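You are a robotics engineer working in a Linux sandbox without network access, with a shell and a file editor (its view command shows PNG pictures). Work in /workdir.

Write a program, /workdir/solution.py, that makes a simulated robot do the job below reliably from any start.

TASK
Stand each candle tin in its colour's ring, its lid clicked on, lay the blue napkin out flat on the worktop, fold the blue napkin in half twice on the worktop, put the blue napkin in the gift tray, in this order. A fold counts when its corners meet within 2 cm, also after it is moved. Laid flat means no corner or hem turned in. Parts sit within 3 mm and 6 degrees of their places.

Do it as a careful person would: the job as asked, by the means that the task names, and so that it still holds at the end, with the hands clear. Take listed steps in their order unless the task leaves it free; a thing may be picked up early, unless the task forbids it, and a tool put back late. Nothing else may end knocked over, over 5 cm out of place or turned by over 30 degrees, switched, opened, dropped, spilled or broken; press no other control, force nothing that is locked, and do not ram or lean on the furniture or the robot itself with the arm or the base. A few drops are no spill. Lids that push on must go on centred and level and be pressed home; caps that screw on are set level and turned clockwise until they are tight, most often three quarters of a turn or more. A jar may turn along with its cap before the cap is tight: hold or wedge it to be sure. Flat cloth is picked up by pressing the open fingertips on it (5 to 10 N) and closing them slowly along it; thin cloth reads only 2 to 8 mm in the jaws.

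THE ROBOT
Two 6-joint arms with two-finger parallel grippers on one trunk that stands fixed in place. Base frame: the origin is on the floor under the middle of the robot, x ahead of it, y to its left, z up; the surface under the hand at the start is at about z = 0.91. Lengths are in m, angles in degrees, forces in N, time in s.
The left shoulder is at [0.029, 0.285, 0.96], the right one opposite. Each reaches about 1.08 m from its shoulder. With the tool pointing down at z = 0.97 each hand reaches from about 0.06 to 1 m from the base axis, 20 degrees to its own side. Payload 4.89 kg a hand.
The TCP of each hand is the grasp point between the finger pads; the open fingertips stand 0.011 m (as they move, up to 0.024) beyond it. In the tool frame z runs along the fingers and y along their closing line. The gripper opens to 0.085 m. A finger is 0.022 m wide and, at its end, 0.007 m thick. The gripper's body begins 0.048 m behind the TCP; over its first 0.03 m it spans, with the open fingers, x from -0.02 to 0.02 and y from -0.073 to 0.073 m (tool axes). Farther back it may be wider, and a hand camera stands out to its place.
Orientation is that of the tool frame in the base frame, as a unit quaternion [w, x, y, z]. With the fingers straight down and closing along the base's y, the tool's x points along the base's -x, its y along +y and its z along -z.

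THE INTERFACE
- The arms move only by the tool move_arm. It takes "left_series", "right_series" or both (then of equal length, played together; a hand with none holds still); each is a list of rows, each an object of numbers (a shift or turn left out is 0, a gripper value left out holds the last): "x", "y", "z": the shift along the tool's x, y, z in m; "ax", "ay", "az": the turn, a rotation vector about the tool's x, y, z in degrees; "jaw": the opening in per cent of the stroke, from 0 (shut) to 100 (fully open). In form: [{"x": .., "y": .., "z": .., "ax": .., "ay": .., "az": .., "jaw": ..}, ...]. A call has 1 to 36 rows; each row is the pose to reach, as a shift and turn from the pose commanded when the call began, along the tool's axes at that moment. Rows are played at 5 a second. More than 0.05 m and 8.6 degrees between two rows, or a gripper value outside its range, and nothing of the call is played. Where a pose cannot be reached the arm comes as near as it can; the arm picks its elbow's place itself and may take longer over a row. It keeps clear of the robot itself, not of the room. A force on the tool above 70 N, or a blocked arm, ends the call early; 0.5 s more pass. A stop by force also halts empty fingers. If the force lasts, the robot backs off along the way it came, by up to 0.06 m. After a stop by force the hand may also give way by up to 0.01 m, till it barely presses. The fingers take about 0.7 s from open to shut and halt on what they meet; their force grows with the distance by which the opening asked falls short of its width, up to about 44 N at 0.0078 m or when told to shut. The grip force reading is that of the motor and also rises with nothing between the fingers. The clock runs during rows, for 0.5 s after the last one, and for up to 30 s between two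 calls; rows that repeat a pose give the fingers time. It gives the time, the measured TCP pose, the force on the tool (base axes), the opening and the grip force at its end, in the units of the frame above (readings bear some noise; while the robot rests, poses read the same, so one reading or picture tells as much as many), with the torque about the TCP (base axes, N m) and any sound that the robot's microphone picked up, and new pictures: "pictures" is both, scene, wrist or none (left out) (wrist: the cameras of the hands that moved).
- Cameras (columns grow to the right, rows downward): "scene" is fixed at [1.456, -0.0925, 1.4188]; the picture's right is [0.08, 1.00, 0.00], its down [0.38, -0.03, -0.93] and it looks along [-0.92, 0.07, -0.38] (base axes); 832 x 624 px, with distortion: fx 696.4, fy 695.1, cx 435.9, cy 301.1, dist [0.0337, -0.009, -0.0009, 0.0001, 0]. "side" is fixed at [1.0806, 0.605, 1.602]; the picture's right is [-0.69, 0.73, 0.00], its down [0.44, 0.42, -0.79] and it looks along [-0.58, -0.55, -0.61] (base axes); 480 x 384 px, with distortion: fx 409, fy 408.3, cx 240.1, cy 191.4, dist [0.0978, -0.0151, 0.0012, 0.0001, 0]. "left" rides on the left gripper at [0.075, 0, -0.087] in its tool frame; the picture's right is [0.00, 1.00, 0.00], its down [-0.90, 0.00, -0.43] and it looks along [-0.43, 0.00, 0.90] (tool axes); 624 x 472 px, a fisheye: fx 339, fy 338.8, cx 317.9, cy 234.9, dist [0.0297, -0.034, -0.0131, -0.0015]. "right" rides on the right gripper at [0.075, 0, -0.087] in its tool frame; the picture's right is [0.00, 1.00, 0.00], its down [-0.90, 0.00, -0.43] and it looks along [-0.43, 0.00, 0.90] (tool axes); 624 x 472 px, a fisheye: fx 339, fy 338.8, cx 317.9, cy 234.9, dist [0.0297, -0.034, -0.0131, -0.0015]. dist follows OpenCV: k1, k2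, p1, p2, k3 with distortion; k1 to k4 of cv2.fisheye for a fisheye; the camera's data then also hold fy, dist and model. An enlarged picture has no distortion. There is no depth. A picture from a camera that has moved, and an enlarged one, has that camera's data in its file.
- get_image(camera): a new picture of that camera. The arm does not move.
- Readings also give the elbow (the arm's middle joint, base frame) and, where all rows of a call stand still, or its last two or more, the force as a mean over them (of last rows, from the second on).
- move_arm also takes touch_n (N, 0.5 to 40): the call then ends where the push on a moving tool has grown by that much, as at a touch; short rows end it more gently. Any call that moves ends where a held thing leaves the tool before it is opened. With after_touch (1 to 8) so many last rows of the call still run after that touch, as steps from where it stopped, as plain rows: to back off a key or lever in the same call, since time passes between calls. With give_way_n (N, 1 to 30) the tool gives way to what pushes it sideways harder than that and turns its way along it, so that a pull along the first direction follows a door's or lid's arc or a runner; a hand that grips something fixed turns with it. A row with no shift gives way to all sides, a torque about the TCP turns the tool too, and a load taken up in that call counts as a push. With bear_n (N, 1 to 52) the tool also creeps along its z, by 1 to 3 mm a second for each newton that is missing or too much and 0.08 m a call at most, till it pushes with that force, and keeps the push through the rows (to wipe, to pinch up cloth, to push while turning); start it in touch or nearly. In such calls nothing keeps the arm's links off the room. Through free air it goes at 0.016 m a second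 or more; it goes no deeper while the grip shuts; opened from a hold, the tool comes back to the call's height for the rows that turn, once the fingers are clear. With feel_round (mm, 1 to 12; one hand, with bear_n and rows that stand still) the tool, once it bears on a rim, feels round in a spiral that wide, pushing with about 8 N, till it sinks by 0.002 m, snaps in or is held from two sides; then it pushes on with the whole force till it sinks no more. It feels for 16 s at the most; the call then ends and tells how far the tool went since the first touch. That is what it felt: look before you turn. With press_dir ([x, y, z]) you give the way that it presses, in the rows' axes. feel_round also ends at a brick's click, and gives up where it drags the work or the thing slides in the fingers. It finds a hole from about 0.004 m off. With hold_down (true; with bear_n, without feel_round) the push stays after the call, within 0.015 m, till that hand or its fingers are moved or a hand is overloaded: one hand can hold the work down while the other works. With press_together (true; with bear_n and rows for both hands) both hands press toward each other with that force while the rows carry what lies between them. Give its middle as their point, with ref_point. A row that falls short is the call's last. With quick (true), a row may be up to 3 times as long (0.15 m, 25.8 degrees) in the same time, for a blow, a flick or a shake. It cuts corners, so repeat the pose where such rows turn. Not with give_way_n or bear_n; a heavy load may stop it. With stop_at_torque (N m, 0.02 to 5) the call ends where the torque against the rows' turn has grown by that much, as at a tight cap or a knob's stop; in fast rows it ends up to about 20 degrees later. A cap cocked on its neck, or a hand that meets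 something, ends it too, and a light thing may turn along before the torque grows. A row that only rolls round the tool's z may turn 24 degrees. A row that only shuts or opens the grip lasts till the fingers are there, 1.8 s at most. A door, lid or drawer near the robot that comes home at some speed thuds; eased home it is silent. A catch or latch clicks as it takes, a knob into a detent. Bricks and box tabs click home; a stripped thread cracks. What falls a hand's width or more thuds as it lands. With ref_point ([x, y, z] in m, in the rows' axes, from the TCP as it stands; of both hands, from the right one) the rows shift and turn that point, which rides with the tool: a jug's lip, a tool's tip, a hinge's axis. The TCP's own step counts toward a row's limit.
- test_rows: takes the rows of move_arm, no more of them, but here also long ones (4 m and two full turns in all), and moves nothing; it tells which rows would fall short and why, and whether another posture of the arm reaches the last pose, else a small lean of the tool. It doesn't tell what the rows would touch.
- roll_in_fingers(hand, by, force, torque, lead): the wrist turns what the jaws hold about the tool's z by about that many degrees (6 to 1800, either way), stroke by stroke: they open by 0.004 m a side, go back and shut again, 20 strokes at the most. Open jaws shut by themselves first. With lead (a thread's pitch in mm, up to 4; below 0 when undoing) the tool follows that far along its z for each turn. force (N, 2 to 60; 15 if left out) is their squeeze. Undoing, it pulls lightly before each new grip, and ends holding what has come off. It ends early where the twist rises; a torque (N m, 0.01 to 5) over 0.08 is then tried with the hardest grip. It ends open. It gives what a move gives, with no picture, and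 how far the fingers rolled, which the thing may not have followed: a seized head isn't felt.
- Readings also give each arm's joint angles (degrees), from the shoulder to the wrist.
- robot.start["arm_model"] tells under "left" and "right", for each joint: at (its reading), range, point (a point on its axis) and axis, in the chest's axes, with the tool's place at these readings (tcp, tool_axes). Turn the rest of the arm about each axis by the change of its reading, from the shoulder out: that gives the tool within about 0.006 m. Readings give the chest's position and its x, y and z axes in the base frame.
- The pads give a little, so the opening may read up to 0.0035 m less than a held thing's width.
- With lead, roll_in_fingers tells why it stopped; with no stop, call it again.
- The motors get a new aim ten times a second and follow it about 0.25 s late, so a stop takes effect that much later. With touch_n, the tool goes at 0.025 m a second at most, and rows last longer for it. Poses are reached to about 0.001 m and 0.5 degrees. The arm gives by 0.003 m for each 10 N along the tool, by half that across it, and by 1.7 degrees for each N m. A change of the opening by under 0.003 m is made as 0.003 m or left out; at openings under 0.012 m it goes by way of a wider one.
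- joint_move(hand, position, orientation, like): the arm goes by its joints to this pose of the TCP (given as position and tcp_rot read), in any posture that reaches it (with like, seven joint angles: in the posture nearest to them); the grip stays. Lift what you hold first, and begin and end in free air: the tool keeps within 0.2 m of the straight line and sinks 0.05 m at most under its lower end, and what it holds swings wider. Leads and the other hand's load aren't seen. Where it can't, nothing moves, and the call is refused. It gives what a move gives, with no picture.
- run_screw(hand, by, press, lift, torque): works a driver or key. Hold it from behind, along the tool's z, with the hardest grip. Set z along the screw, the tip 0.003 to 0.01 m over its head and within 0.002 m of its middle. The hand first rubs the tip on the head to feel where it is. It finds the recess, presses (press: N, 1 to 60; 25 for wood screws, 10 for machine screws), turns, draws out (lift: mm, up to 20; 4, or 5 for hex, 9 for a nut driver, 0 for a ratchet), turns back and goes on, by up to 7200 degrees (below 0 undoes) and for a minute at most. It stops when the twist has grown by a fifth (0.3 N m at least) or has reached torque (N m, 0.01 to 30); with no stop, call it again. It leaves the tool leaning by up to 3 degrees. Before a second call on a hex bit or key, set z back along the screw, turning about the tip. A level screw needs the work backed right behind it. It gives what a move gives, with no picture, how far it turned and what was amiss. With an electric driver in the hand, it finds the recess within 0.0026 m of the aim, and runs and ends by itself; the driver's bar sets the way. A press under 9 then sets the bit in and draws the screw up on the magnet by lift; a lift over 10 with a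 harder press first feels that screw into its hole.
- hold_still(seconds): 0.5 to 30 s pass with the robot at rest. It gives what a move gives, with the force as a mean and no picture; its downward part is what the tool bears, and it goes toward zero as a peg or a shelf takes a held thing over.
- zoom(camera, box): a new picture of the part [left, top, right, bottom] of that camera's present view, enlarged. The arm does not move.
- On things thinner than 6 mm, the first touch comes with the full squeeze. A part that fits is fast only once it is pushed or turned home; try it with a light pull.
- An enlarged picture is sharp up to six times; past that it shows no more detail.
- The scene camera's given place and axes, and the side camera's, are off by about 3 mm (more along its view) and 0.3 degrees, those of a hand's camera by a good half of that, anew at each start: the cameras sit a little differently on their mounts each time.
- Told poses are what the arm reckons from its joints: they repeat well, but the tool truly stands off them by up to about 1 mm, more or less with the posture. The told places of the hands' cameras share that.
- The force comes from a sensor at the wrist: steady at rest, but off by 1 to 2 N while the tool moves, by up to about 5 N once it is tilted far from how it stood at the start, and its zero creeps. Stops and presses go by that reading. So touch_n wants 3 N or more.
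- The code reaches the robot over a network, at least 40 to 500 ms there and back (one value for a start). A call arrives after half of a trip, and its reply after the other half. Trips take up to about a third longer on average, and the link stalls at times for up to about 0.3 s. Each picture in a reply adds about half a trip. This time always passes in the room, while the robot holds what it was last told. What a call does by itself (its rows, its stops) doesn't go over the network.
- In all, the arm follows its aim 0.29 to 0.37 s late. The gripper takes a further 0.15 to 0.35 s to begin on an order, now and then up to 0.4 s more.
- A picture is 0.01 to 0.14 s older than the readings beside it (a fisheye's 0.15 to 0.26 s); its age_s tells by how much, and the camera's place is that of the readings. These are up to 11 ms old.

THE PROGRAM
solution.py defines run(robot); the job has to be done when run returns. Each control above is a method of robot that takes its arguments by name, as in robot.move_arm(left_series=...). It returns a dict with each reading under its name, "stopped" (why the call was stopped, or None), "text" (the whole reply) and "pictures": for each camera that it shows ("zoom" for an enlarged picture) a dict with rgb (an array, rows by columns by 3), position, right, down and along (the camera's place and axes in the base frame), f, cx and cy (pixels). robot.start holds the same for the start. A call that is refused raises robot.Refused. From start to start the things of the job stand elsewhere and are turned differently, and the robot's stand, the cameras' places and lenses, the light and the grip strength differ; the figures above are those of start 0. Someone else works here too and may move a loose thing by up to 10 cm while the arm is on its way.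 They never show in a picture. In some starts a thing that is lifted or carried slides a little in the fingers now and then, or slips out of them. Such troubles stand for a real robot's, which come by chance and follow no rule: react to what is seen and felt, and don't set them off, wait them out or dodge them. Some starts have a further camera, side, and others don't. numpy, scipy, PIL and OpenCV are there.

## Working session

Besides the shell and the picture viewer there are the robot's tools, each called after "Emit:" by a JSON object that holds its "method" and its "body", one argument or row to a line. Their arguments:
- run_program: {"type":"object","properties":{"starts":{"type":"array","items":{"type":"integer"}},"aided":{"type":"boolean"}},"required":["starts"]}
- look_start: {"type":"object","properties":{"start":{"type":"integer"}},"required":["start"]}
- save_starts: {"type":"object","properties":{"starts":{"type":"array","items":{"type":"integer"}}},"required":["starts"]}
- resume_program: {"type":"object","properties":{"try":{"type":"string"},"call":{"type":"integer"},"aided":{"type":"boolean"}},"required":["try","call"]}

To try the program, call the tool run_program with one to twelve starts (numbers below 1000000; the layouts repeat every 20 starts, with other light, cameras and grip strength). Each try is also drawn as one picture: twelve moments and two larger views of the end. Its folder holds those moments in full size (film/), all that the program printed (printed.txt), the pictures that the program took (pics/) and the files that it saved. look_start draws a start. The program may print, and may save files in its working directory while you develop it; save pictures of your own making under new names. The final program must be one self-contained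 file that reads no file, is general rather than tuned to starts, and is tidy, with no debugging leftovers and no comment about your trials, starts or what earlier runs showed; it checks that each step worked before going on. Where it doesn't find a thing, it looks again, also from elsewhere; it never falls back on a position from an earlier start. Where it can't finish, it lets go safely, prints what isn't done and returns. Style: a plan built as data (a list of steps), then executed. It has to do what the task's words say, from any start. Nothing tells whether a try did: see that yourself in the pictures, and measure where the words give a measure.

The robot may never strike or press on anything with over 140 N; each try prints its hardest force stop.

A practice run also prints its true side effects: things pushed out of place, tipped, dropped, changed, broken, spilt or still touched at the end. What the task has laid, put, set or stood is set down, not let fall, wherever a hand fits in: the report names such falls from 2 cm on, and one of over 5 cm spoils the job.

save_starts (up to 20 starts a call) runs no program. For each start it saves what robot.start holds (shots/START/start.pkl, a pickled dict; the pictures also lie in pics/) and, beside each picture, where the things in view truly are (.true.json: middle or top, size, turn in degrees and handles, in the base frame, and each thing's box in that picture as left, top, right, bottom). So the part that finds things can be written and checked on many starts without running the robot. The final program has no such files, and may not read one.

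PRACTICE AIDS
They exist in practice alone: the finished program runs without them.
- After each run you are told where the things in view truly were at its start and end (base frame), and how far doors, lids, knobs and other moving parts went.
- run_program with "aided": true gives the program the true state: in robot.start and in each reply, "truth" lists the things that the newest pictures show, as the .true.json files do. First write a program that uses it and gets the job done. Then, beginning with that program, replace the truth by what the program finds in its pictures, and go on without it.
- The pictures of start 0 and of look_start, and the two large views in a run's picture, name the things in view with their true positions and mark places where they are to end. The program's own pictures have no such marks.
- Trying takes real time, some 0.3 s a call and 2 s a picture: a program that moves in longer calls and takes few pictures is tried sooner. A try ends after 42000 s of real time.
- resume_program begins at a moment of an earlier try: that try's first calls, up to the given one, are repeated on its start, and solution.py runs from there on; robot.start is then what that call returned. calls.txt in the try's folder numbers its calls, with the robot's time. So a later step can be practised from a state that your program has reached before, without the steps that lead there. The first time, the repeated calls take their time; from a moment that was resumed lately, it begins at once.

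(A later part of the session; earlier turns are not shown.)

Emit:
{"method": "run_program", "body": {
  "starts": [2,9,11,13,16,0,3,17],
  "aided": true
}}

```text
start 2: the program ran to its end; ended at 21 s after 9 calls; force stops 0; side effects: gf napkin is still touched; picture: runs/005_start2/film.png
truly, at the start (base frame, m): candle tin middle [0.471, -0.304, 0.927], turned -1.0 degrees; candle tin middle [0.487, -0.403, 0.927], turned -79.0 degrees; candle tin middle [0.596, -0.226, 0.927], turned 100.0 degrees; candle tin middle [0.63, -0.377, 0.927], turned 138.0 degrees; tin lid middle [0.523, -0.505, 0.916], turned -105.0 degrees; tin lid middle [0.462, -0.605, 0.916], turned -31.0 degrees; tin lid middle [0.63, -0.483, 0.916], turned 169.0 degrees; tin lid middle [0.615, -0.579, 0.916], turned -132.0 degrees; blue napkin middle [0.568, -0.054, 0.927], its own corners [[0.59, -0.031, 0.911], [0.615, -0.126, 0.911], [0.52, -0.135, 0.911], [0.504, 0.062, 0.911]], 30% lying open; worktop top [0.8, 0.02, 0.91], turned -90.0 degrees; gift tray top [0.555, 0.264, 0.914], turned -90.0 degrees; gift tray middle [0.555, 0.34, 0.922], turned -90.0 degrees; tea towel middle [0.79, -0.425, 0.913], its own corners [[0.676, -0.592, 0.911], [0.681, -0.59, 0.913], [0.68, -0.583, 0.914], [0.68, -0.579, 0.916]], 27% lying open; whelk shell middle [0.71, 0.272, 0.923], turned 64.0 degrees; scallop shell middle [0.726, 0.216, 0.919], turned -134.0 degrees; cockle shell middle [0.71, 0.322, 0.921], turned -74.0 degrees
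truly, at the end (base frame, m): candle tin middle [0.471, -0.304, 0.927], turned -1.0 degrees; candle tin middle [0.487, -0.403, 0.927], turned -79.0 degrees; candle tin middle [0.596, -0.226, 0.927], turned 100.0 degrees; candle tin middle [0.63, -0.377, 0.927], turned 138.0 degrees; tin lid middle [0.523, -0.505, 0.916], turned -105.0 degrees; tin lid middle [0.462, -0.605, 0.916], turned -31.0 degrees; tin lid middle [0.63, -0.483, 0.916], turned 169.0 degrees; tin lid middle [0.615, -0.579, 0.916], turned -132.0 degrees; blue napkin middle [0.626, -0.076, 1.044], its own corners [[0.616, -0.101, 0.911], [0.697, -0.092, 0.984], [0.586, -0.094, 1.214], [0.592, -0.069, 0.962]], 11% lying open; worktop top [0.8, 0.02, 0.91], turned -90.0 degrees; gift tray top [0.555, 0.264, 0.914], turned -90.0 degrees; scallop shell middle [0.726, 0.216, 0.919], turned -134.0 degrees; whelk shell middle [0.785, 0.225, 0.926], turned 69.0 degrees; whelk shell middle [0.71, 0.272, 0.923], turned 64.0 degrees; cockle shell middle [0.771, 0.278, 0.922], turned -137.0 degrees; cockle shell middle [0.839, 0.209, 0.921], turned -98.0 degrees
('Hin', 0.022, 0.012, 0.03, 0, 0, 0)
start [[0.59, -0.031, 0.911], [0.615, -0.126, 0.911], [0.52, -0.135, 0.911], [0.504, 0.062, 0.911]] 0.3 0.973 t 4.8
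pinched l 16.6 [0.5054, 0.032, 0.9354] F [-0.7, 0.6, 6.9] w 0.0011 7.3 
pinched r 16.6 [0.5074, -0.113, 0.9353] F [-0.5, -0.8, 7.0] w 0.0019 10.4 
high l 20.9 [0.6099, 0.0512, 1.2315] F [0.4, -0.2, 0.3] w 0.0 0.0 (left hand): the held thing left the tool; the comman
high r 20.9 [0.6084, -0.0937, 1.2325] F [-0.2, -0.2, -0.5] w 0.0019 10.5 (left hand): the held thing left the tool; the comman

start 9: the program ran to its end; ended at 71 s after 34 calls; force stops 0; side effects: none; picture: runs/005_start9/film.png
truly, at the start (base frame, m): candle tin middle [0.682, -0.409, 0.927], turned 85.0 degrees; candle tin middle [0.539, -0.246, 0.927], turned 98.0 degrees; candle tin middle [0.638, -0.218, 0.927], turned -27.0 degrees; candle tin middle [0.647, -0.332, 0.927], turned 77.0 degrees; tin lid middle [0.511, -0.439, 0.916], turned -95.0 degrees; tin lid middle [0.531, -0.543, 0.916], turned -24.0 degrees; tin lid middle [0.522, -0.337, 0.916], turned 34.0 degrees; tin lid middle [0.67, -0.499, 0.916], turned -166.0 degrees; blue napkin middle [0.621, -0.003, 0.927], its own corners [[0.664, 0.033, 0.911], [0.684, -0.045, 0.911], [0.535, -0.08, 0.911], [0.592, 0.128, 0.911]], 32% lying open; worktop top [0.85, 0.07, 0.91], turned -90.0 degrees; gift tray top [0.605, 0.314, 0.914], turned -90.0 degrees; gift tray middle [0.605, 0.39, 0.922], turned -90.0 degrees; whelk shell middle [0.76, 0.322, 0.923], turned 64.0 degrees; scallop shell middle [0.776, 0.266, 0.919], turned -134.0 degrees; cockle shell middle [0.76, 0.372, 0.921], turned -74.0 degrees; whelk shell middle [0.835, 0.275, 0.926], turned 69.0 degrees
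truly, at the end (base frame, m): candle tin middle [0.682, -0.409, 0.927], turned 85.0 degrees; candle tin middle [0.539, -0.246, 0.927], turned 98.0 degrees; candle tin middle [0.638, -0.218, 0.927], turned -27.0 degrees; candle tin middle [0.647, -0.332, 0.927], turned 77.0 degrees; tin lid middle [0.511, -0.439, 0.916], turned -95.0 degrees; tin lid middle [0.531, -0.543, 0.916], turned -24.0 degrees; tin lid middle [0.522, -0.337, 0.916], turned 34.0 degrees; tin lid middle [0.67, -0.499, 0.916], turned -166.0 degrees; blue napkin middle [0.72, 0.042, 0.912], its own corners [[0.789, 0.186, 0.911], [0.774, -0.105, 0.911], [0.723, -0.095, 0.913], [0.726, 0.157, 0.929]], 44% lying open; worktop top [0.85, 0.07, 0.91], turned -90.0 degrees; gift tray top [0.605, 0.314, 0.914], turned -90.0 degrees; tea towel middle [0.84, -0.375, 0.913], its own corners [[0.726, -0.542, 0.911], [0.731, -0.54, 0.913], [0.73, -0.533, 0.914], [0.73, -0.529, 0.916]], 27% lying open; top linen drawer unit drawer middle [0.692, -0.305, 0.776], slid to -0.0 (shut 0.0, open 0.475); scallop shell middle [0.776, 0.266, 0.919], turned -134.0 degrees; whelk shell middle [0.835, 0.275, 0.926], turned 69.0 degrees; whelk shell middle [0.76, 0.322, 0.923], turned 64.0 degrees
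truly, parts that move: top linen drawer unit drawer slides from 0 (shut) to 475 (open) mm: -0 at the start, -0 to -0 on the way, -0 at the end
('Hin', 0.022, 0.012, 0.03, 0, -40, 25)
start [[0.664, 0.033, 0.911], [0.684, -0.045, 0.911], [0.535, -0.08, 0.911], [0.592, 0.128, 0.911]] 0.32 0.968 t 4.8
pinched l 18.1 [0.5819, 0.0961, 0.9358] F [-0.5, 0.0, 7.0] w 0.0024 6.3 
pinched r 18.1 [0.5378, -0.055, 0.9352] F [-0.8, -0.6, 6.9] w 0.002 9.8 
high l 23.3 [0.664, 0.1093, 1.2396] F [0.2, 0.0, 0.1] w 0.0024 6.5 
high r 23.3 [0.6622, -0.0492, 1.2383] F [0.8, 0.5, -1.1] w 0.002 10.2 
taut l 25.9 [0.6637, 0.1361, 1.2395] F [-0.2, -2.3, 0.6] w 0.0024 6.0 (left hand): the force on the tool changed by as much
taut r 25.9 [0.6622, -0.0763, 1.2382] F [0.9, 2.0, -0.2] w 0.002 10.1 (left hand): the force on the tool changed by as much
laid l 34.1 [0.5111, 0.1352, 0.9382] F [-0.2, -0.2, 0.0] w 0.0024 6.3 
laid r 34.1 [0.5119, -0.0731, 0.9384] F [0.5, 1.1, 1.1] w 0.002 10.0 
flat [[0.777, 0.184, 0.911], [0.777, -0.105, 0.911], [0.489, -0.109, 0.911], [0.491, 0.172, 0.911]] 0.96 0.921 t 40.9
pinched l 54.2 [0.4921, 0.1416, 0.9369] F [0.6, -3.0, 6.3] w 0.002 28.5 
pinched r 54.2 [0.4948, -0.0879, 0.9358] F [0.4, 6.3, 8.5] w 0.002 17.1 
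   short left [ 0.0009 -0.0015  0.0039]
folded l 60.1 [0.771, 0.1509, 0.9419] F [-1.1, -5.6, 3.0] w 0.002 29.1 
folded r 60.1 [0.7667, -0.082, 0.9433] F [0.2, 3.5, 0.8] w 0.002 33.6 
   short left [ 0.0112 -0.0021  0.0759]
   short right [0.0202 0.002  0.0786]
fold1 [[0.789, 0.186, 0.911], [0.774, -0.105, 0.911], [0.723, -0.095, 0.913], [0.726, 0.157, 0.929]] 0.44 0.937 t 70.5
real 465.8709716796875

start 11: the program ran to its end; ended at 81 s after 34 calls; force stops 0; side effects: none; picture: runs/005_start11/film.png
truly, at the start (base frame, m): candle tin middle [0.468, -0.319, 0.927], turned 105.0 degrees; candle tin middle [0.428, -0.458, 0.927], turned 81.0 degrees; candle tin middle [0.65, -0.268, 0.927], turned -97.0 degrees; candle tin middle [0.585, -0.436, 0.927], turned 41.0 degrees; tin lid middle [0.422, -0.549, 0.916], turned -92.0 degrees; tin lid middle [0.459, -0.627, 0.916], turned -83.0 degrees; tin lid middle [0.575, -0.546, 0.916], turned -88.0 degrees; tin lid middle [0.578, -0.624, 0.916], turned 165.0 degrees; blue napkin middle [0.518, -0.104, 0.927], its own corners [[0.544, -0.044, 0.911], [0.589, -0.129, 0.911], [0.486, -0.196, 0.911], [0.417, 0.0, 0.911]], 35% lying open; worktop top [0.75, -0.03, 0.91], turned -90.0 degrees; gift tray top [0.505, 0.214, 0.914], turned -90.0 degrees; gift tray middle [0.505, 0.29, 0.922], turned -90.0 degrees; scallop shell middle [0.676, 0.166, 0.919], turned -134.0 degrees; whelk shell middle [0.66, 0.222, 0.923], turned 64.0 degrees; cockle shell middle [0.66, 0.272, 0.921], turned -74.0 degrees
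truly, at the end (base frame, m): candle tin middle [0.468, -0.319, 0.927], turned 105.0 degrees; candle tin middle [0.428, -0.458, 0.927], turned 81.0 degrees; candle tin middle [0.65, -0.268, 0.927], turned -97.0 degrees; candle tin middle [0.585, -0.436, 0.927], turned 41.0 degrees; tin lid middle [0.422, -0.549, 0.916], turned -92.0 degrees; tin lid middle [0.459, -0.627, 0.916], turned -83.0 degrees; tin lid middle [0.575, -0.546, 0.916], turned -88.0 degrees; tin lid middle [0.578, -0.624, 0.916], turned 165.0 degrees; blue napkin middle [0.619, -0.068, 0.913], its own corners [[0.684, 0.076, 0.911], [0.671, -0.211, 0.911], [0.663, -0.194, 0.941], [0.644, 0.072, 0.913]], 45% lying open; worktop top [0.75, -0.03, 0.91], turned -90.0 degrees; gift tray top [0.505, 0.214, 0.914], turned -90.0 degrees; tea towel middle [0.74, -0.475, 0.913], its own corners [[0.626, -0.642, 0.911], [0.631, -0.64, 0.913], [0.63, -0.633, 0.914], [0.63, -0.629, 0.916]], 27% lying open; scallop shell middle [0.676, 0.166, 0.919], turned -134.0 degrees; kitchen roll middle [0.945, -0.5, 1.025], turned -90.0 degrees; price sticker middle [0.927, -0.418, 0.962], turned -22.0 degrees; whelk shell middle [0.735, 0.175, 0.926], turned 69.0 degrees
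truly, parts that move: top linen drawer unit drawer slides from 0 (shut) to 475 (open) mm: -0 at the start, -0 to -0 on the way, -0 at the end
('Hout', 0.01, 0.012, 0.03, 0, -40, 25)
start [[0.544, -0.044, 0.911], [0.589, -0.129, 0.911], [0.486, -0.196, 0.911], [0.417, 0.0, 0.911]] 0.35 0.962 t 6.2
pinched l 19.5 [0.4271, -0.02, 0.9356] F [0.5, -0.4, 7.2] w 0.002 17.2 
pinched r 19.5 [0.4777, -0.1929, 0.9357] F [0.5, 1.0, 7.5] w 0.0071 3.9 
high l 26.2 [0.562, 0.0195, 1.2398] F [-0.2, -0.3, -0.4] w 0.002 17.6 
high r 26.2 [0.5611, -0.1578, 1.24] F [0.2, 0.1, 0.0] w 0.002 30.1 
taut l 29.3 [0.5627, 0.0519, 1.2398] F [0.6, -2.2, 0.4] w 0.002 18.7  (left hand): the force on the tool changed by as muc
taut r 29.3 [0.5606, -0.19, 1.2398] F [0.0, 2.5, 0.1] w 0.002 29.6  (left hand): the force on the tool changed by as muc
laid l 38.0 [0.4101, 0.0503, 0.9393] F [0.0, -1.5, 1.4] w 0.0017 35.2 
laid r 38.0 [0.4123, -0.1884, 0.939] F [0.7, 1.6, 3.5] w 0.002 29.7 
flat [[0.684, 0.075, 0.911], [0.676, -0.211, 0.921], [0.387, -0.203, 0.921], [0.396, 0.075, 0.911]] 0.96 0.921 t 46.4
pinched l 62.9 [0.4002, 0.0549, 0.9359] F [-0.6, -2.4, 7.7] w 0.002 10.4 
pinched r 62.9 [0.3926, -0.1995, 0.9365] F [-0.2, 4.4, 6.9] w 0.002 10.5 
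folded l 69.4 [0.68, 0.0517, 0.9423] F [-0.4, -5.1, 0.4] w 0.002 10.3 
folded r 69.4 [0.6735, -0.2053, 0.9414] F [-1.1, 2.0, 1.1] w 0.002 9.6 
   short left [-0.0014  0.002   0.0041]
fold1 [[0.684, 0.076, 0.911], [0.671, -0.211, 0.911], [0.663, -0.194, 0.941], [0.644, 0.072, 0.913]] 0.45 0.941 t 80.0
real 521.6526017189026

start 13: the program ran to its end; ended at 67 s after 34 calls; force stops 0; side effects: none; picture: runs/005_start13/film.png
truly, at the start (base frame, m): candle tin middle [0.532, -0.224, 0.927], turned -34.0 degrees; candle tin middle [0.53, -0.393, 0.927], turned -121.0 degrees; candle tin middle [0.678, -0.313, 0.927], turned -17.0 degrees; candle tin middle [0.616, -0.408, 0.927], turned 96.0 degrees; tin lid middle [0.532, -0.476, 0.916], turned -83.0 degrees; tin lid middle [0.545, -0.552, 0.916], turned -89.0 degrees; tin lid middle [0.66, -0.495, 0.916], turned -85.0 degrees; tin lid middle [0.661, -0.585, 0.916], turned -75.0 degrees; blue napkin middle [0.601, -0.052, 0.928], its own corners [[0.647, -0.01, 0.911], [0.673, -0.11, 0.911], [0.554, -0.129, 0.911], [0.525, 0.077, 0.911]], 32% lying open; worktop top [0.85, 0.02, 0.91], turned -90.0 degrees; gift tray top [0.605, 0.264, 0.914], turned -90.0 degrees; gift tray middle [0.605, 0.34, 0.922], turned -90.0 degrees; scallop shell middle [0.776, 0.216, 0.919], turned -134.0 degrees; whelk shell middle [0.761, 0.272, 0.923], turned 64.0 degrees
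truly, at the end (base frame, m): candle tin middle [0.532, -0.224, 0.927], turned -34.0 degrees; candle tin middle [0.53, -0.393, 0.927], turned -121.0 degrees; candle tin middle [0.678, -0.313, 0.927], turned -17.0 degrees; candle tin middle [0.616, -0.408, 0.927], turned 96.0 degrees; tin lid middle [0.532, -0.476, 0.916], turned -83.0 degrees; tin lid middle [0.545, -0.552, 0.916], turned -89.0 degrees; tin lid middle [0.66, -0.495, 0.916], turned -85.0 degrees; tin lid middle [0.661, -0.585, 0.916], turned -75.0 degrees; blue napkin middle [0.669, -0.027, 0.916], its own corners [[0.775, 0.085, 0.911], [0.696, -0.2, 0.913], [0.523, 0.003, 0.922], [0.742, 0.04, 0.912]], 52% lying open; worktop top [0.85, 0.02, 0.91], turned -90.0 degrees; gift tray top [0.605, 0.264, 0.914], turned -90.0 degrees; tea towel middle [0.84, -0.425, 0.913], its own corners [[0.726, -0.592, 0.911], [0.731, -0.59, 0.913], [0.73, -0.584, 0.914], [0.73, -0.579, 0.916]], 27% lying open; scallop shell middle [0.776, 0.216, 0.919], turned -134.0 degrees; top linen drawer unit drawer middle [0.692, -0.355, 0.776], slid to -0.0 (shut 0.0, open 0.475); whelk shell middle [0.835, 0.225, 0.926], turned 69.0 degrees; whelk shell middle [0.761, 0.272, 0.923], turned 64.0 degrees
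truly, parts that move: top linen drawer unit drawer slides from 0 (shut) to 475 (open) mm: -0 at the start, -0 to -0 on the way, -0 at the end
('Sin', 0.013, 0.022, 0.03, 90, 0, 0)
start [[0.647, -0.01, 0.911], [0.673, -0.11, 0.911], [0.554, -0.129, 0.911], [0.525, 0.077, 0.911]] 0.32 0.969 t 5.0
pinched l 19.4 [0.5354, 0.0494, 0.9353] F [-0.7, 0.1, 6.6] w 0.0019 22.3 
pinched r 19.4 [0.5538, -0.1032, 0.9361] F [-0.9, 0.0, 7.1] w 0.0019 17.1 
high l 24.1 [0.672, 0.0588, 1.2386] F [-0.5, 0.0, 0.7] w 0.0019 21.3 
high r 24.1 [0.6715, -0.098, 1.2394] F [-0.3, -0.2, -0.2] w 0.0019 17.2 
taut l 27.0 [0.672, 0.0934, 1.239] F [-0.8, -2.3, 0.2] w 0.0019 21.7  (left hand): the force on the tool changed by as muc
taut r 27.0 [0.6722, -0.1334, 1.2391] F [-0.3, 2.3, 0.2] w 0.0019 16.9  (left hand): the force on the tool changed by as muc
laid l 33.9 [0.5237, 0.0911, 0.9371] F [0.1, -1.0, 1.2] w 0.0017 21.2 
laid r 33.9 [0.522, -0.1332, 0.9381] F [0.3, 0.8, 0.3] w 0.0019 16.9 
flat [[0.781, 0.07, 0.911], [0.721, -0.211, 0.912], [0.464, -0.144, 0.92], [0.525, 0.078, 0.911]] 0.9 0.93 t 40.5
pinched l 53.3 [0.536, 0.0904, 0.9358] F [-1.2, 0.3, 5.5] w 0.0017 22.2 
pinched r 53.3 [0.4924, -0.1403, 0.9363] F [-1.4, 0.1, 7.1] w 0.0 0.7 
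folded l 58.5 [0.748, 0.0442, 0.9411] F [-0.4, -0.5, 1.1] w 0.0017 22.6 
folded r 58.5 [0.6946, -0.1853, 0.9417] F [-0.2, -0.4, 0.4] w 0.0 0.1 
   short left [-0.0077 -0.0065  0.0192]
fold1 [[0.775, 0.085, 0.911], [0.696, -0.2, 0.913], [0.523, 0.003, 0.922], [0.742, 0.04, 0.912]] 0.52 0.941 t 66.8
real 442.6898081302643

start 16: the program ran to its end; ended at 71 s after 34 calls; force stops 0; side effects: none; picture: runs/005_start16/film.png
truly, at the start (base frame, m): candle tin middle [0.512, -0.118, 0.927], turned -114.0 degrees; candle tin middle [0.539, -0.227, 0.927], turned -40.0 degrees; candle tin middle [0.691, -0.073, 0.927], turned -83.0 degrees; candle tin middle [0.596, -0.106, 0.927], turned -37.0 degrees; tin lid middle [0.519, -0.334, 0.916], turned 34.0 degrees; tin lid middle [0.502, -0.449, 0.916], turned -20.0 degrees; tin lid middle [0.655, -0.234, 0.916], turned 178.0 degrees; tin lid middle [0.634, -0.341, 0.916], turned -40.0 degrees; blue napkin middle [0.621, 0.135, 0.927], its own corners [[0.676, 0.171, 0.911], [0.67, 0.097, 0.911], [0.554, 0.078, 0.91], [0.576, 0.273, 0.911]], 30% lying open; worktop top [0.85, 0.17, 0.91], turned -90.0 degrees; gift tray top [0.605, 0.414, 0.914], turned -90.0 degrees; gift tray middle [0.605, 0.49, 0.922], turned -90.0 degrees; whelk shell middle [0.76, 0.422, 0.923], turned 64.0 degrees; scallop shell middle [0.776, 0.366, 0.919], turned -134.0 degrees
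truly, at the end (base frame, m): candle tin middle [0.512, -0.118, 0.927], turned -114.0 degrees; candle tin middle [0.539, -0.227, 0.927], turned -40.0 degrees; candle tin middle [0.691, -0.073, 0.927], turned -83.0 degrees; candle tin middle [0.596, -0.106, 0.927], turned -37.0 degrees; tin lid middle [0.519, -0.334, 0.916], turned 34.0 degrees; tin lid middle [0.502, -0.449, 0.916], turned -20.0 degrees; tin lid middle [0.655, -0.234, 0.916], turned 178.0 degrees; tin lid middle [0.634, -0.341, 0.916], turned -40.0 degrees; blue napkin middle [0.712, 0.13, 0.913], its own corners [[0.753, 0.278, 0.911], [0.769, -0.005, 0.911], [0.795, -0.011, 0.925], [0.774, 0.28, 0.925]], 51% lying open; worktop top [0.85, 0.17, 0.91], turned -90.0 degrees; gift tray top [0.605, 0.414, 0.914], turned -90.0 degrees; tea towel middle [0.84, -0.275, 0.913], its own corners [[0.726, -0.442, 0.911], [0.731, -0.44, 0.913], [0.73, -0.433, 0.914], [0.73, -0.429, 0.916]], 27% lying open; top linen drawer unit drawer middle [0.692, -0.205, 0.776], slid to -0.0 (shut 0.0, open 0.475); scallop shell middle [0.776, 0.366, 0.919], turned -134.0 degrees; whelk shell middle [0.835, 0.375, 0.926], turned 69.0 degrees; whelk shell middle [0.76, 0.422, 0.923], turned 64.0 degrees
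truly, parts that move: top linen drawer unit drawer slides from 0 (shut) to 475 (open) mm: -0 at the start, -0 to -0 on the way, -0 at the end
('Sout', 0.013, 0.01, 0.03, 90, 0, 0)
start [[0.676, 0.171, 0.911], [0.67, 0.097, 0.911], [0.554, 0.078, 0.91], [0.576, 0.273, 0.911]] 0.3 0.972 t 4.9
pinched l 19.3 [0.5737, 0.2541, 0.9361] F [0.8, -1.2, 7.1] w 0.002 16.7 
pinched r 19.3 [0.5539, 0.0863, 0.9348] F [-0.9, -0.7, 7.0] w 0.002 19.3 
   short right [ 0.0075 -0.0035  0.0182]
high l 23.1 [0.6613, 0.2124, 1.2374] F [0.0, -0.2, 0.0] w 0.002 17.0 
high r 23.1 [0.6525, 0.0493, 1.2218] F [0.3, -0.2, 0.0] w 0.002 18.2 
taut l 26.7 [0.6612, 0.258, 1.2375] F [0.0, -1.6, 0.4] w 0.002 16.4  (right hand): the force on the tool changed by as mu
taut r 26.7 [0.6577, 0.0001, 1.2364] F [-0.2, 0.9, -0.1] w 0.002 18.3  (right hand): the force on the tool changed by as mu
laid l 34.1 [0.51, 0.2583, 0.9386] F [0.7, 0.1, 0.3] w 0.002 16.8 
laid r 34.1 [0.5095, 0.0032, 0.9366] F [0.5, -0.4, 0.2] w 0.002 18.2 
flat [[0.775, 0.272, 0.911], [0.774, -0.009, 0.914], [0.492, -0.021, 0.913], [0.485, 0.272, 0.912]] 0.94 0.925 t 40.1
pinched l 58.9 [0.4973, 0.2572, 0.9358] F [0.8, -1.0, 7.2] w 0.0025 5.7 
pinched r 58.9 [0.5056, -0.0134, 0.935] F [-1.2, -0.8, 7.0] w 0.002 15.4 
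folded l 63.8 [0.7554, 0.2659, 0.9403] F [0.0, -0.1, 0.5] w 0.0025 5.1 
folded r 63.8 [0.7579, -0.0039, 0.9414] F [-0.3, -0.6, 0.2] w 0.002 15.1 
fold1 [[0.753, 0.278, 0.911], [0.769, -0.005, 0.911], [0.795, -0.011, 0.925], [0.774, 0.28, 0.925]] 0.51 0.926 t 71.2
real 431.44396138191223

start 0: the program ran to its end; ended at 70 s after 34 calls; force stops 0; side effects: none; picture: runs/005_start0/film.png
truly, at the start (base frame, m): candle tin middle [0.53, -0.453, 0.927], turned -87.0 degrees; candle tin middle [0.504, -0.334, 0.927], turned 94.0 degrees; candle tin middle [0.674, -0.12, 0.927], turned -10.0 degrees; candle tin middle [0.695, -0.254, 0.927], turned 95.0 degrees; tin lid middle [0.529, -0.182, 0.916], turned -97.0 degrees; tin lid middle [0.582, -0.378, 0.916], turned -171.0 degrees; tin lid middle [0.614, -0.256, 0.916], turned -176.0 degrees; tin lid middle [0.674, -0.404, 0.916], turned 171.0 degrees; blue napkin middle [0.613, 0.075, 0.928], its own corners [[0.638, 0.116, 0.911], [0.683, 0.031, 0.911], [0.551, -0.025, 0.911], [0.521, 0.184, 0.911]], 30% lying open; worktop top [0.85, 0.12, 0.91], turned -90.0 degrees; gift tray top [0.605, 0.364, 0.914], turned -90.0 degrees; scallop shell middle [0.776, 0.316, 0.919], turned -134.0 degrees; gift tray middle [0.605, 0.44, 0.922], turned -90.0 degrees; whelk shell middle [0.76, 0.372, 0.923], turned 64.0 degrees; whelk shell middle [0.835, 0.325, 0.926], turned 69.0 degrees; cockle shell middle [0.76, 0.422, 0.921], turned -74.0 degrees
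truly, at the end (base frame, m): candle tin middle [0.53, -0.453, 0.927], turned -87.0 degrees; candle tin middle [0.504, -0.334, 0.927], turned 94.0 degrees; candle tin middle [0.674, -0.12, 0.927], turned -10.0 degrees; candle tin middle [0.695, -0.254, 0.927], turned 95.0 degrees; tin lid middle [0.529, -0.182, 0.916], turned -97.0 degrees; tin lid middle [0.582, -0.378, 0.916], turned -171.0 degrees; tin lid middle [0.614, -0.256, 0.916], turned -176.0 degrees; tin lid middle [0.674, -0.404, 0.916], turned 171.0 degrees; blue napkin middle [0.718, 0.084, 0.913], its own corners [[0.779, 0.225, 0.911], [0.77, -0.063, 0.911], [0.716, -0.055, 0.913], [0.733, 0.216, 0.913]], 41% lying open; worktop top [0.85, 0.12, 0.91], turned -90.0 degrees; gift tray top [0.605, 0.364, 0.914], turned -90.0 degrees; tea towel middle [0.84, -0.325, 0.913], its own corners [[0.726, -0.492, 0.911], [0.731, -0.49, 0.913], [0.73, -0.483, 0.914], [0.73, -0.479, 0.916]], 27% lying open; top linen drawer unit drawer middle [0.692, -0.255, 0.776], slid to -0.0 (shut 0.0, open 0.475); scallop shell middle [0.776, 0.316, 0.919], turned -134.0 degrees; whelk shell middle [0.835, 0.325, 0.926], turned 69.0 degrees; whelk shell middle [0.76, 0.372, 0.923], turned 64.0 degrees
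truly, parts that move: top linen drawer unit drawer slides from 0 (shut) to 475 (open) mm: -0 at the start, -0 to -0 on the way, -0 at the end
('Sout', 0.013, 0.01, 0.03, 90, 0, 30)
start [[0.638, 0.116, 0.911], [0.683, 0.031, 0.911], [0.551, -0.025, 0.911], [0.521, 0.184, 0.911]] 0.3 0.969 t 5.2
pinched l 23.9 [0.526, 0.1672, 0.9354] F [1.3, -0.1, 6.8] w 0.002 6.4 
pinched r 23.9 [0.5485, -0.005, 0.9352] F [1.5, 0.1, 6.8] w 0.002 11.8 
high l 28.4 [0.6603, 0.1657, 1.2374] F [-0.2, -0.3, 0.1] w 0.002 6.1 
high r 28.4 [0.662, -0.0066, 1.2385] F [-0.5, -0.1, 0.3] w 0.002 12.4 
taut l 31.9 [0.6602, 0.2107, 1.2376] F [-0.3, -1.5, -0.1] w 0.002 5.8  (left hand): the force on the tool changed by as muc
taut r 31.9 [0.6614, -0.0506, 1.2383] F [0.2, 1.7, 0.5] w 0.002 12.5  (left hand): the force on the tool changed by as muc
laid l 39.0 [0.5095, 0.2081, 0.9383] F [0.5, 0.1, 0.2] w 0.0015 5.9 
laid r 39.0 [0.5098, -0.0479, 0.9385] F [-0.4, 0.6, 0.3] w 0.002 12.5 
flat [[0.792, 0.218, 0.911], [0.777, -0.069, 0.911], [0.497, -0.059, 0.911], [0.5, 0.217, 0.911]] 0.97 0.925 t 45.8
pinched l 58.2 [0.5135, 0.2095, 0.9352] F [-1.3, 0.3, 8.9] w 0.002 17.8 
pinched r 58.2 [0.5108, -0.052, 0.9355] F [-0.7, -0.1, 7.2] w 0.002 8.5 
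   short left [ 0.0281  0.0003 -0.062 ]
   short right [ 0.0296 -0.0004 -0.0643]
folded l 62.8 [0.7591, 0.2053, 1.0026] F [-0.8, -0.6, 0.8] w 0.002 17.2 
folded r 62.8 [0.7425, -0.0556, 1.0045] F [0.7, -0.7, 0.5] w 0.002 8.8 
   short left [ 0.0114 -0.0007  0.0751]
   short right [0.0242 0.0001 0.0803]
fold1 [[0.779, 0.225, 0.911], [0.77, -0.063, 0.911], [0.716, -0.055, 0.913], [0.733, 0.216, 0.913]] 0.41 0.926 t 70.1
real 436.4067807197571

start 3: the program ran to its end; ended at 53 s after 20 calls; force stops 0; side effects: none; picture: runs/005_start3/film.png
truly, at the start (base frame, m): candle tin middle [0.619, -0.154, 0.927], turned -116.0 degrees; candle tin middle [0.581, -0.239, 0.927], turned 128.0 degrees; candle tin middle [0.707, -0.15, 0.927], turned 179.0 degrees; candle tin middle [0.711, -0.231, 0.927], turned 145.0 degrees; tin lid middle [0.567, -0.336, 0.916], turned -94.0 degrees; tin lid middle [0.599, -0.452, 0.916], turned 166.0 degrees; tin lid middle [0.72, -0.352, 0.916], turned -64.0 degrees; tin lid middle [0.725, -0.453, 0.916], turned 92.0 degrees; blue napkin middle [0.674, 0.08, 0.924], its own corners [[0.713, 0.113, 0.911], [0.737, 0.02, 0.911], [0.607, 0.001, 0.911], [0.626, 0.218, 0.911]], 31% lying open; worktop top [0.9, 0.17, 0.91], turned -90.0 degrees; gift tray top [0.655, 0.414, 0.914], turned -90.0 degrees; gift tray middle [0.655, 0.49, 0.922], turned -90.0 degrees; whelk shell middle [0.811, 0.422, 0.923], turned 64.0 degrees; scallop shell middle [0.826, 0.366, 0.919], turned -134.0 degrees; cockle shell middle [0.81, 0.472, 0.921], turned -74.0 degrees; whelk shell middle [0.885, 0.375, 0.926], turned 69.0 degrees
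truly, at the end (base frame, m): candle tin middle [0.619, -0.154, 0.927], turned -116.0 degrees; candle tin middle [0.581, -0.239, 0.927], turned 128.0 degrees; candle tin middle [0.707, -0.15, 0.927], turned 179.0 degrees; candle tin middle [0.711, -0.231, 0.927], turned 145.0 degrees; tin lid middle [0.567, -0.336, 0.916], turned -94.0 degrees; tin lid middle [0.599, -0.452, 0.916], turned 166.0 degrees; tin lid middle [0.72, -0.352, 0.916], turned -64.0 degrees; tin lid middle [0.725, -0.453, 0.916], turned 92.0 degrees; blue napkin middle [0.686, 0.141, 0.915], its own corners [[0.734, 0.275, 0.911], [0.764, 0.009, 0.911], [0.539, 0.022, 0.922], [0.546, 0.249, 0.911]], 72% lying open; worktop top [0.9, 0.17, 0.91], turned -90.0 degrees; gift tray top [0.655, 0.414, 0.914], turned -90.0 degrees; tea towel middle [0.89, -0.275, 0.913], its own corners [[0.776, -0.442, 0.911], [0.781, -0.44, 0.913], [0.78, -0.434, 0.914], [0.78, -0.429, 0.916]], 27% lying open; top linen drawer unit drawer middle [0.742, -0.205, 0.776], slid to -0.0 (shut 0.0, open 0.475); scallop shell middle [0.826, 0.366, 0.919], turned -134.0 degrees; whelk shell middle [0.885, 0.375, 0.926], turned 69.0 degrees
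truly, parts that move: top linen drawer unit drawer slides from 0 (shut) to 475 (open) mm: -0 at the start, -0 to -0 on the way, -0 at the end
('Dout', 0.011, 0.011, 0.04, 45, 0, 0)
start [[0.713, 0.113, 0.911], [0.737, 0.02, 0.911], [0.607, 0.001, 0.911], [0.626, 0.218, 0.911]] 0.31 0.96 t 6.2
pinched l 25.9 [0.627, 0.1989, 0.9356] F [1.2, -1.2, 6.1] w 0.0024 4.1 
pinched r 25.9 [0.6076, 0.0222, 0.9352] F [-0.4, -0.6, 7.8] w 0.0024 7.3 
   short left [0.0116 0.0045 0.0372]
   short right [0.0202 0.0042 0.0487]
high l 32.7 [0.6995, 0.2147, 1.2029] F [0.8, 0.3, 0.2] w 0.0015 35.7 
high r 32.7 [0.6908, 0.0367, 1.191] F [0.0, 0.4, -1.0] w 0.002 7.5 
   short left [0.0084 0.0442 0.0259]
   short right [ 0.0181 -0.0396  0.0391]
taut l 34.8 [0.7027, 0.2307, 1.2139] F [0.7, -0.4, -0.6] w 0.0015 35.7 
taut r 34.8 [0.6928, 0.0247, 1.2007] F [-0.9, 0.8, -0.8] w 0.002 6.8 
   short left [1.488e-01 1.000e-04 4.600e-03]
   short right [0.1879 0.0052 0.0187]
laid l 44.0 [0.5614, 0.2309, 0.9377] F [0.7, -0.5, 0.5] w 0.0015 35.6 
laid r 44.0 [0.56, 0.03, 0.9395] F [-0.8, 0.5, 0.8] w 0.002 7.4 
flat [[0.734, 0.275, 0.911], [0.764, 0.009, 0.911], [0.539, 0.022, 0.922], [0.546, 0.249, 0.911]] 0.72 0.936 t 51.9

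start 17: the program ran to its end; ended at 78 s after 34 calls; force stops 0; side effects: none; picture: runs/005_start17/film.png
truly, at the start (base frame, m): candle tin middle [0.469, -0.283, 0.927], turned -70.0 degrees; candle tin middle [0.547, -0.292, 0.927], turned 92.0 degrees; candle tin middle [0.637, -0.415, 0.927], turned 79.0 degrees; candle tin middle [0.614, -0.178, 0.927], turned 101.0 degrees; tin lid middle [0.5, -0.185, 0.916], turned 158.0 degrees; tin lid middle [0.583, -0.553, 0.916], turned -19.0 degrees; tin lid middle [0.543, -0.41, 0.916], turned -25.0 degrees; tin lid middle [0.637, -0.318, 0.916], turned -86.0 degrees; blue napkin middle [0.576, 0.012, 0.927], its own corners [[0.615, 0.032, 0.911], [0.647, -0.049, 0.911], [0.52, -0.062, 0.911], [0.527, 0.127, 0.911]], 32% lying open; worktop top [0.8, 0.07, 0.91], turned -90.0 degrees; gift tray top [0.555, 0.314, 0.914], turned -90.0 degrees; gift tray middle [0.555, 0.39, 0.922], turned -90.0 degrees; scallop shell middle [0.726, 0.266, 0.919], turned -134.0 degrees; whelk shell middle [0.711, 0.322, 0.923], turned 64.0 degrees
truly, at the end (base frame, m): candle tin middle [0.469, -0.283, 0.927], turned -70.0 degrees; candle tin middle [0.547, -0.292, 0.927], turned 92.0 degrees; candle tin middle [0.637, -0.415, 0.927], turned 79.0 degrees; candle tin middle [0.614, -0.178, 0.927], turned 101.0 degrees; tin lid middle [0.5, -0.185, 0.916], turned 158.0 degrees; tin lid middle [0.583, -0.553, 0.916], turned -19.0 degrees; tin lid middle [0.543, -0.41, 0.916], turned -25.0 degrees; tin lid middle [0.637, -0.318, 0.916], turned -86.0 degrees; blue napkin middle [0.672, 0.069, 0.914], its own corners [[0.716, 0.209, 0.911], [0.713, -0.081, 0.911], [0.715, -0.06, 0.912], [0.712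, 0.182, 0.913]], 42% lying open; worktop top [0.8, 0.07, 0.91], turned -90.0 degrees; gift tray top [0.555, 0.314, 0.914], turned -90.0 degrees; tea towel middle [0.79, -0.375, 0.913], its own corners [[0.676, -0.542, 0.911], [0.681, -0.54, 0.913], [0.68, -0.534, 0.914], [0.68, -0.529, 0.916]], 27% lying open; scallop shell middle [0.726, 0.266, 0.919], turned -134.0 degrees; whelk shell middle [0.785, 0.275, 0.926], turned 69.0 degrees; whelk shell middle [0.711, 0.322, 0.923], turned 64.0 degrees
('Sout', 0.013, 0.016, 0.04, 90, 0, 0)
start [[0.615, 0.032, 0.911], [0.647, -0.049, 0.911], [0.52, -0.062, 0.911], [0.527, 0.127, 0.911]] 0.32 0.964 t 4.9
pinched l 19.3 [0.5356, 0.118, 0.9386] F [-0.9, 0.8, 7.1] w 0.002 25.9 
pinched r 19.3 [0.5247, -0.0414, 0.9345] F [-1.2, -1.2, 6.8] w 0.0036 5.7 
high l 24.3 [0.6151, 0.1099, 1.239] F [-0.1, -0.3, -0.7] w 0.002 26.5 
high r 24.3 [0.6159, -0.0493, 1.2384] F [0.2, -0.5, -0.2] w 0.0024 2.7 
taut l 27.7 [0.6149, 0.1518, 1.239] F [-0.1, -0.4, 0.0] w 0.002 26.0  (left hand): the force on the tool changed by as muc
taut r 27.7 [0.6158, -0.091, 1.2385] F [-0.4, -0.5, -0.3] w 0.002 25.4  (left hand): the force on the tool changed by as muc
laid l 35.6 [0.4647, 0.1492, 0.9403] F [0.8, 0.1, 4.2] w 0.002 25.4 
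laid r 35.6 [0.4673, -0.088, 0.9373] F [0.4, 0.6, -0.1] w 0.002 25.5 
flat [[0.717, 0.209, 0.911], [0.73, -0.081, 0.911], [0.464, -0.092, 0.911], [0.457, 0.148, 0.911]] 0.9 0.928 t 43.7
pinched l 62.1 [0.4636, 0.1571, 0.9356] F [-1.1, 0.6, 7.4] w 0.0112 26.0 
pinched r 62.1 [0.4712, -0.082, 0.9346] F [-1.6, 1.2, 7.0] w 0.0032 4.5 
folded l 67.9 [0.6927, 0.1872, 0.9419] F [-0.2, -0.3, 0.6] w 0.0112 25.8 
folded r 67.9 [0.7066, -0.0529, 0.9413] F [-0.2, -0.1, 0.8] w 0.0027 4.9 
fold1 [[0.716, 0.209, 0.911], [0.713, -0.081, 0.911], [0.715, -0.06, 0.912], [0.712, 0.182, 0.913]] 0.42 0.932 t 77.3
real 519.24831366539
```

```bash
cd /workdir
python3 -c "
import cv2,numpy as np,glob
rows=[]
for s in (9,11,16,0,17):
    d=f'runs/005_start{s}/'
    f=lambda p,w=310:cv2.resize(cv2.imread(sorted(glob.glob(d+p))[-1]),(w,310),interpolation=cv2.INTER_AREA)
    r=np.hstack([f('s_1hang.jpg'),f('top02*.jpg'),f('s_2fold.jpg'),f('w_5fold_left.jpg'),f('w_6open_left.jpg'),f('top03*.jpg')]); cv2.putText(r,str(s),(5,25),0,1,(0,0,255),2)
    rows.append(r)
cv2.imwrite('v/t.jpg',np.vstack(rows))"
```

```text
(no output)
```

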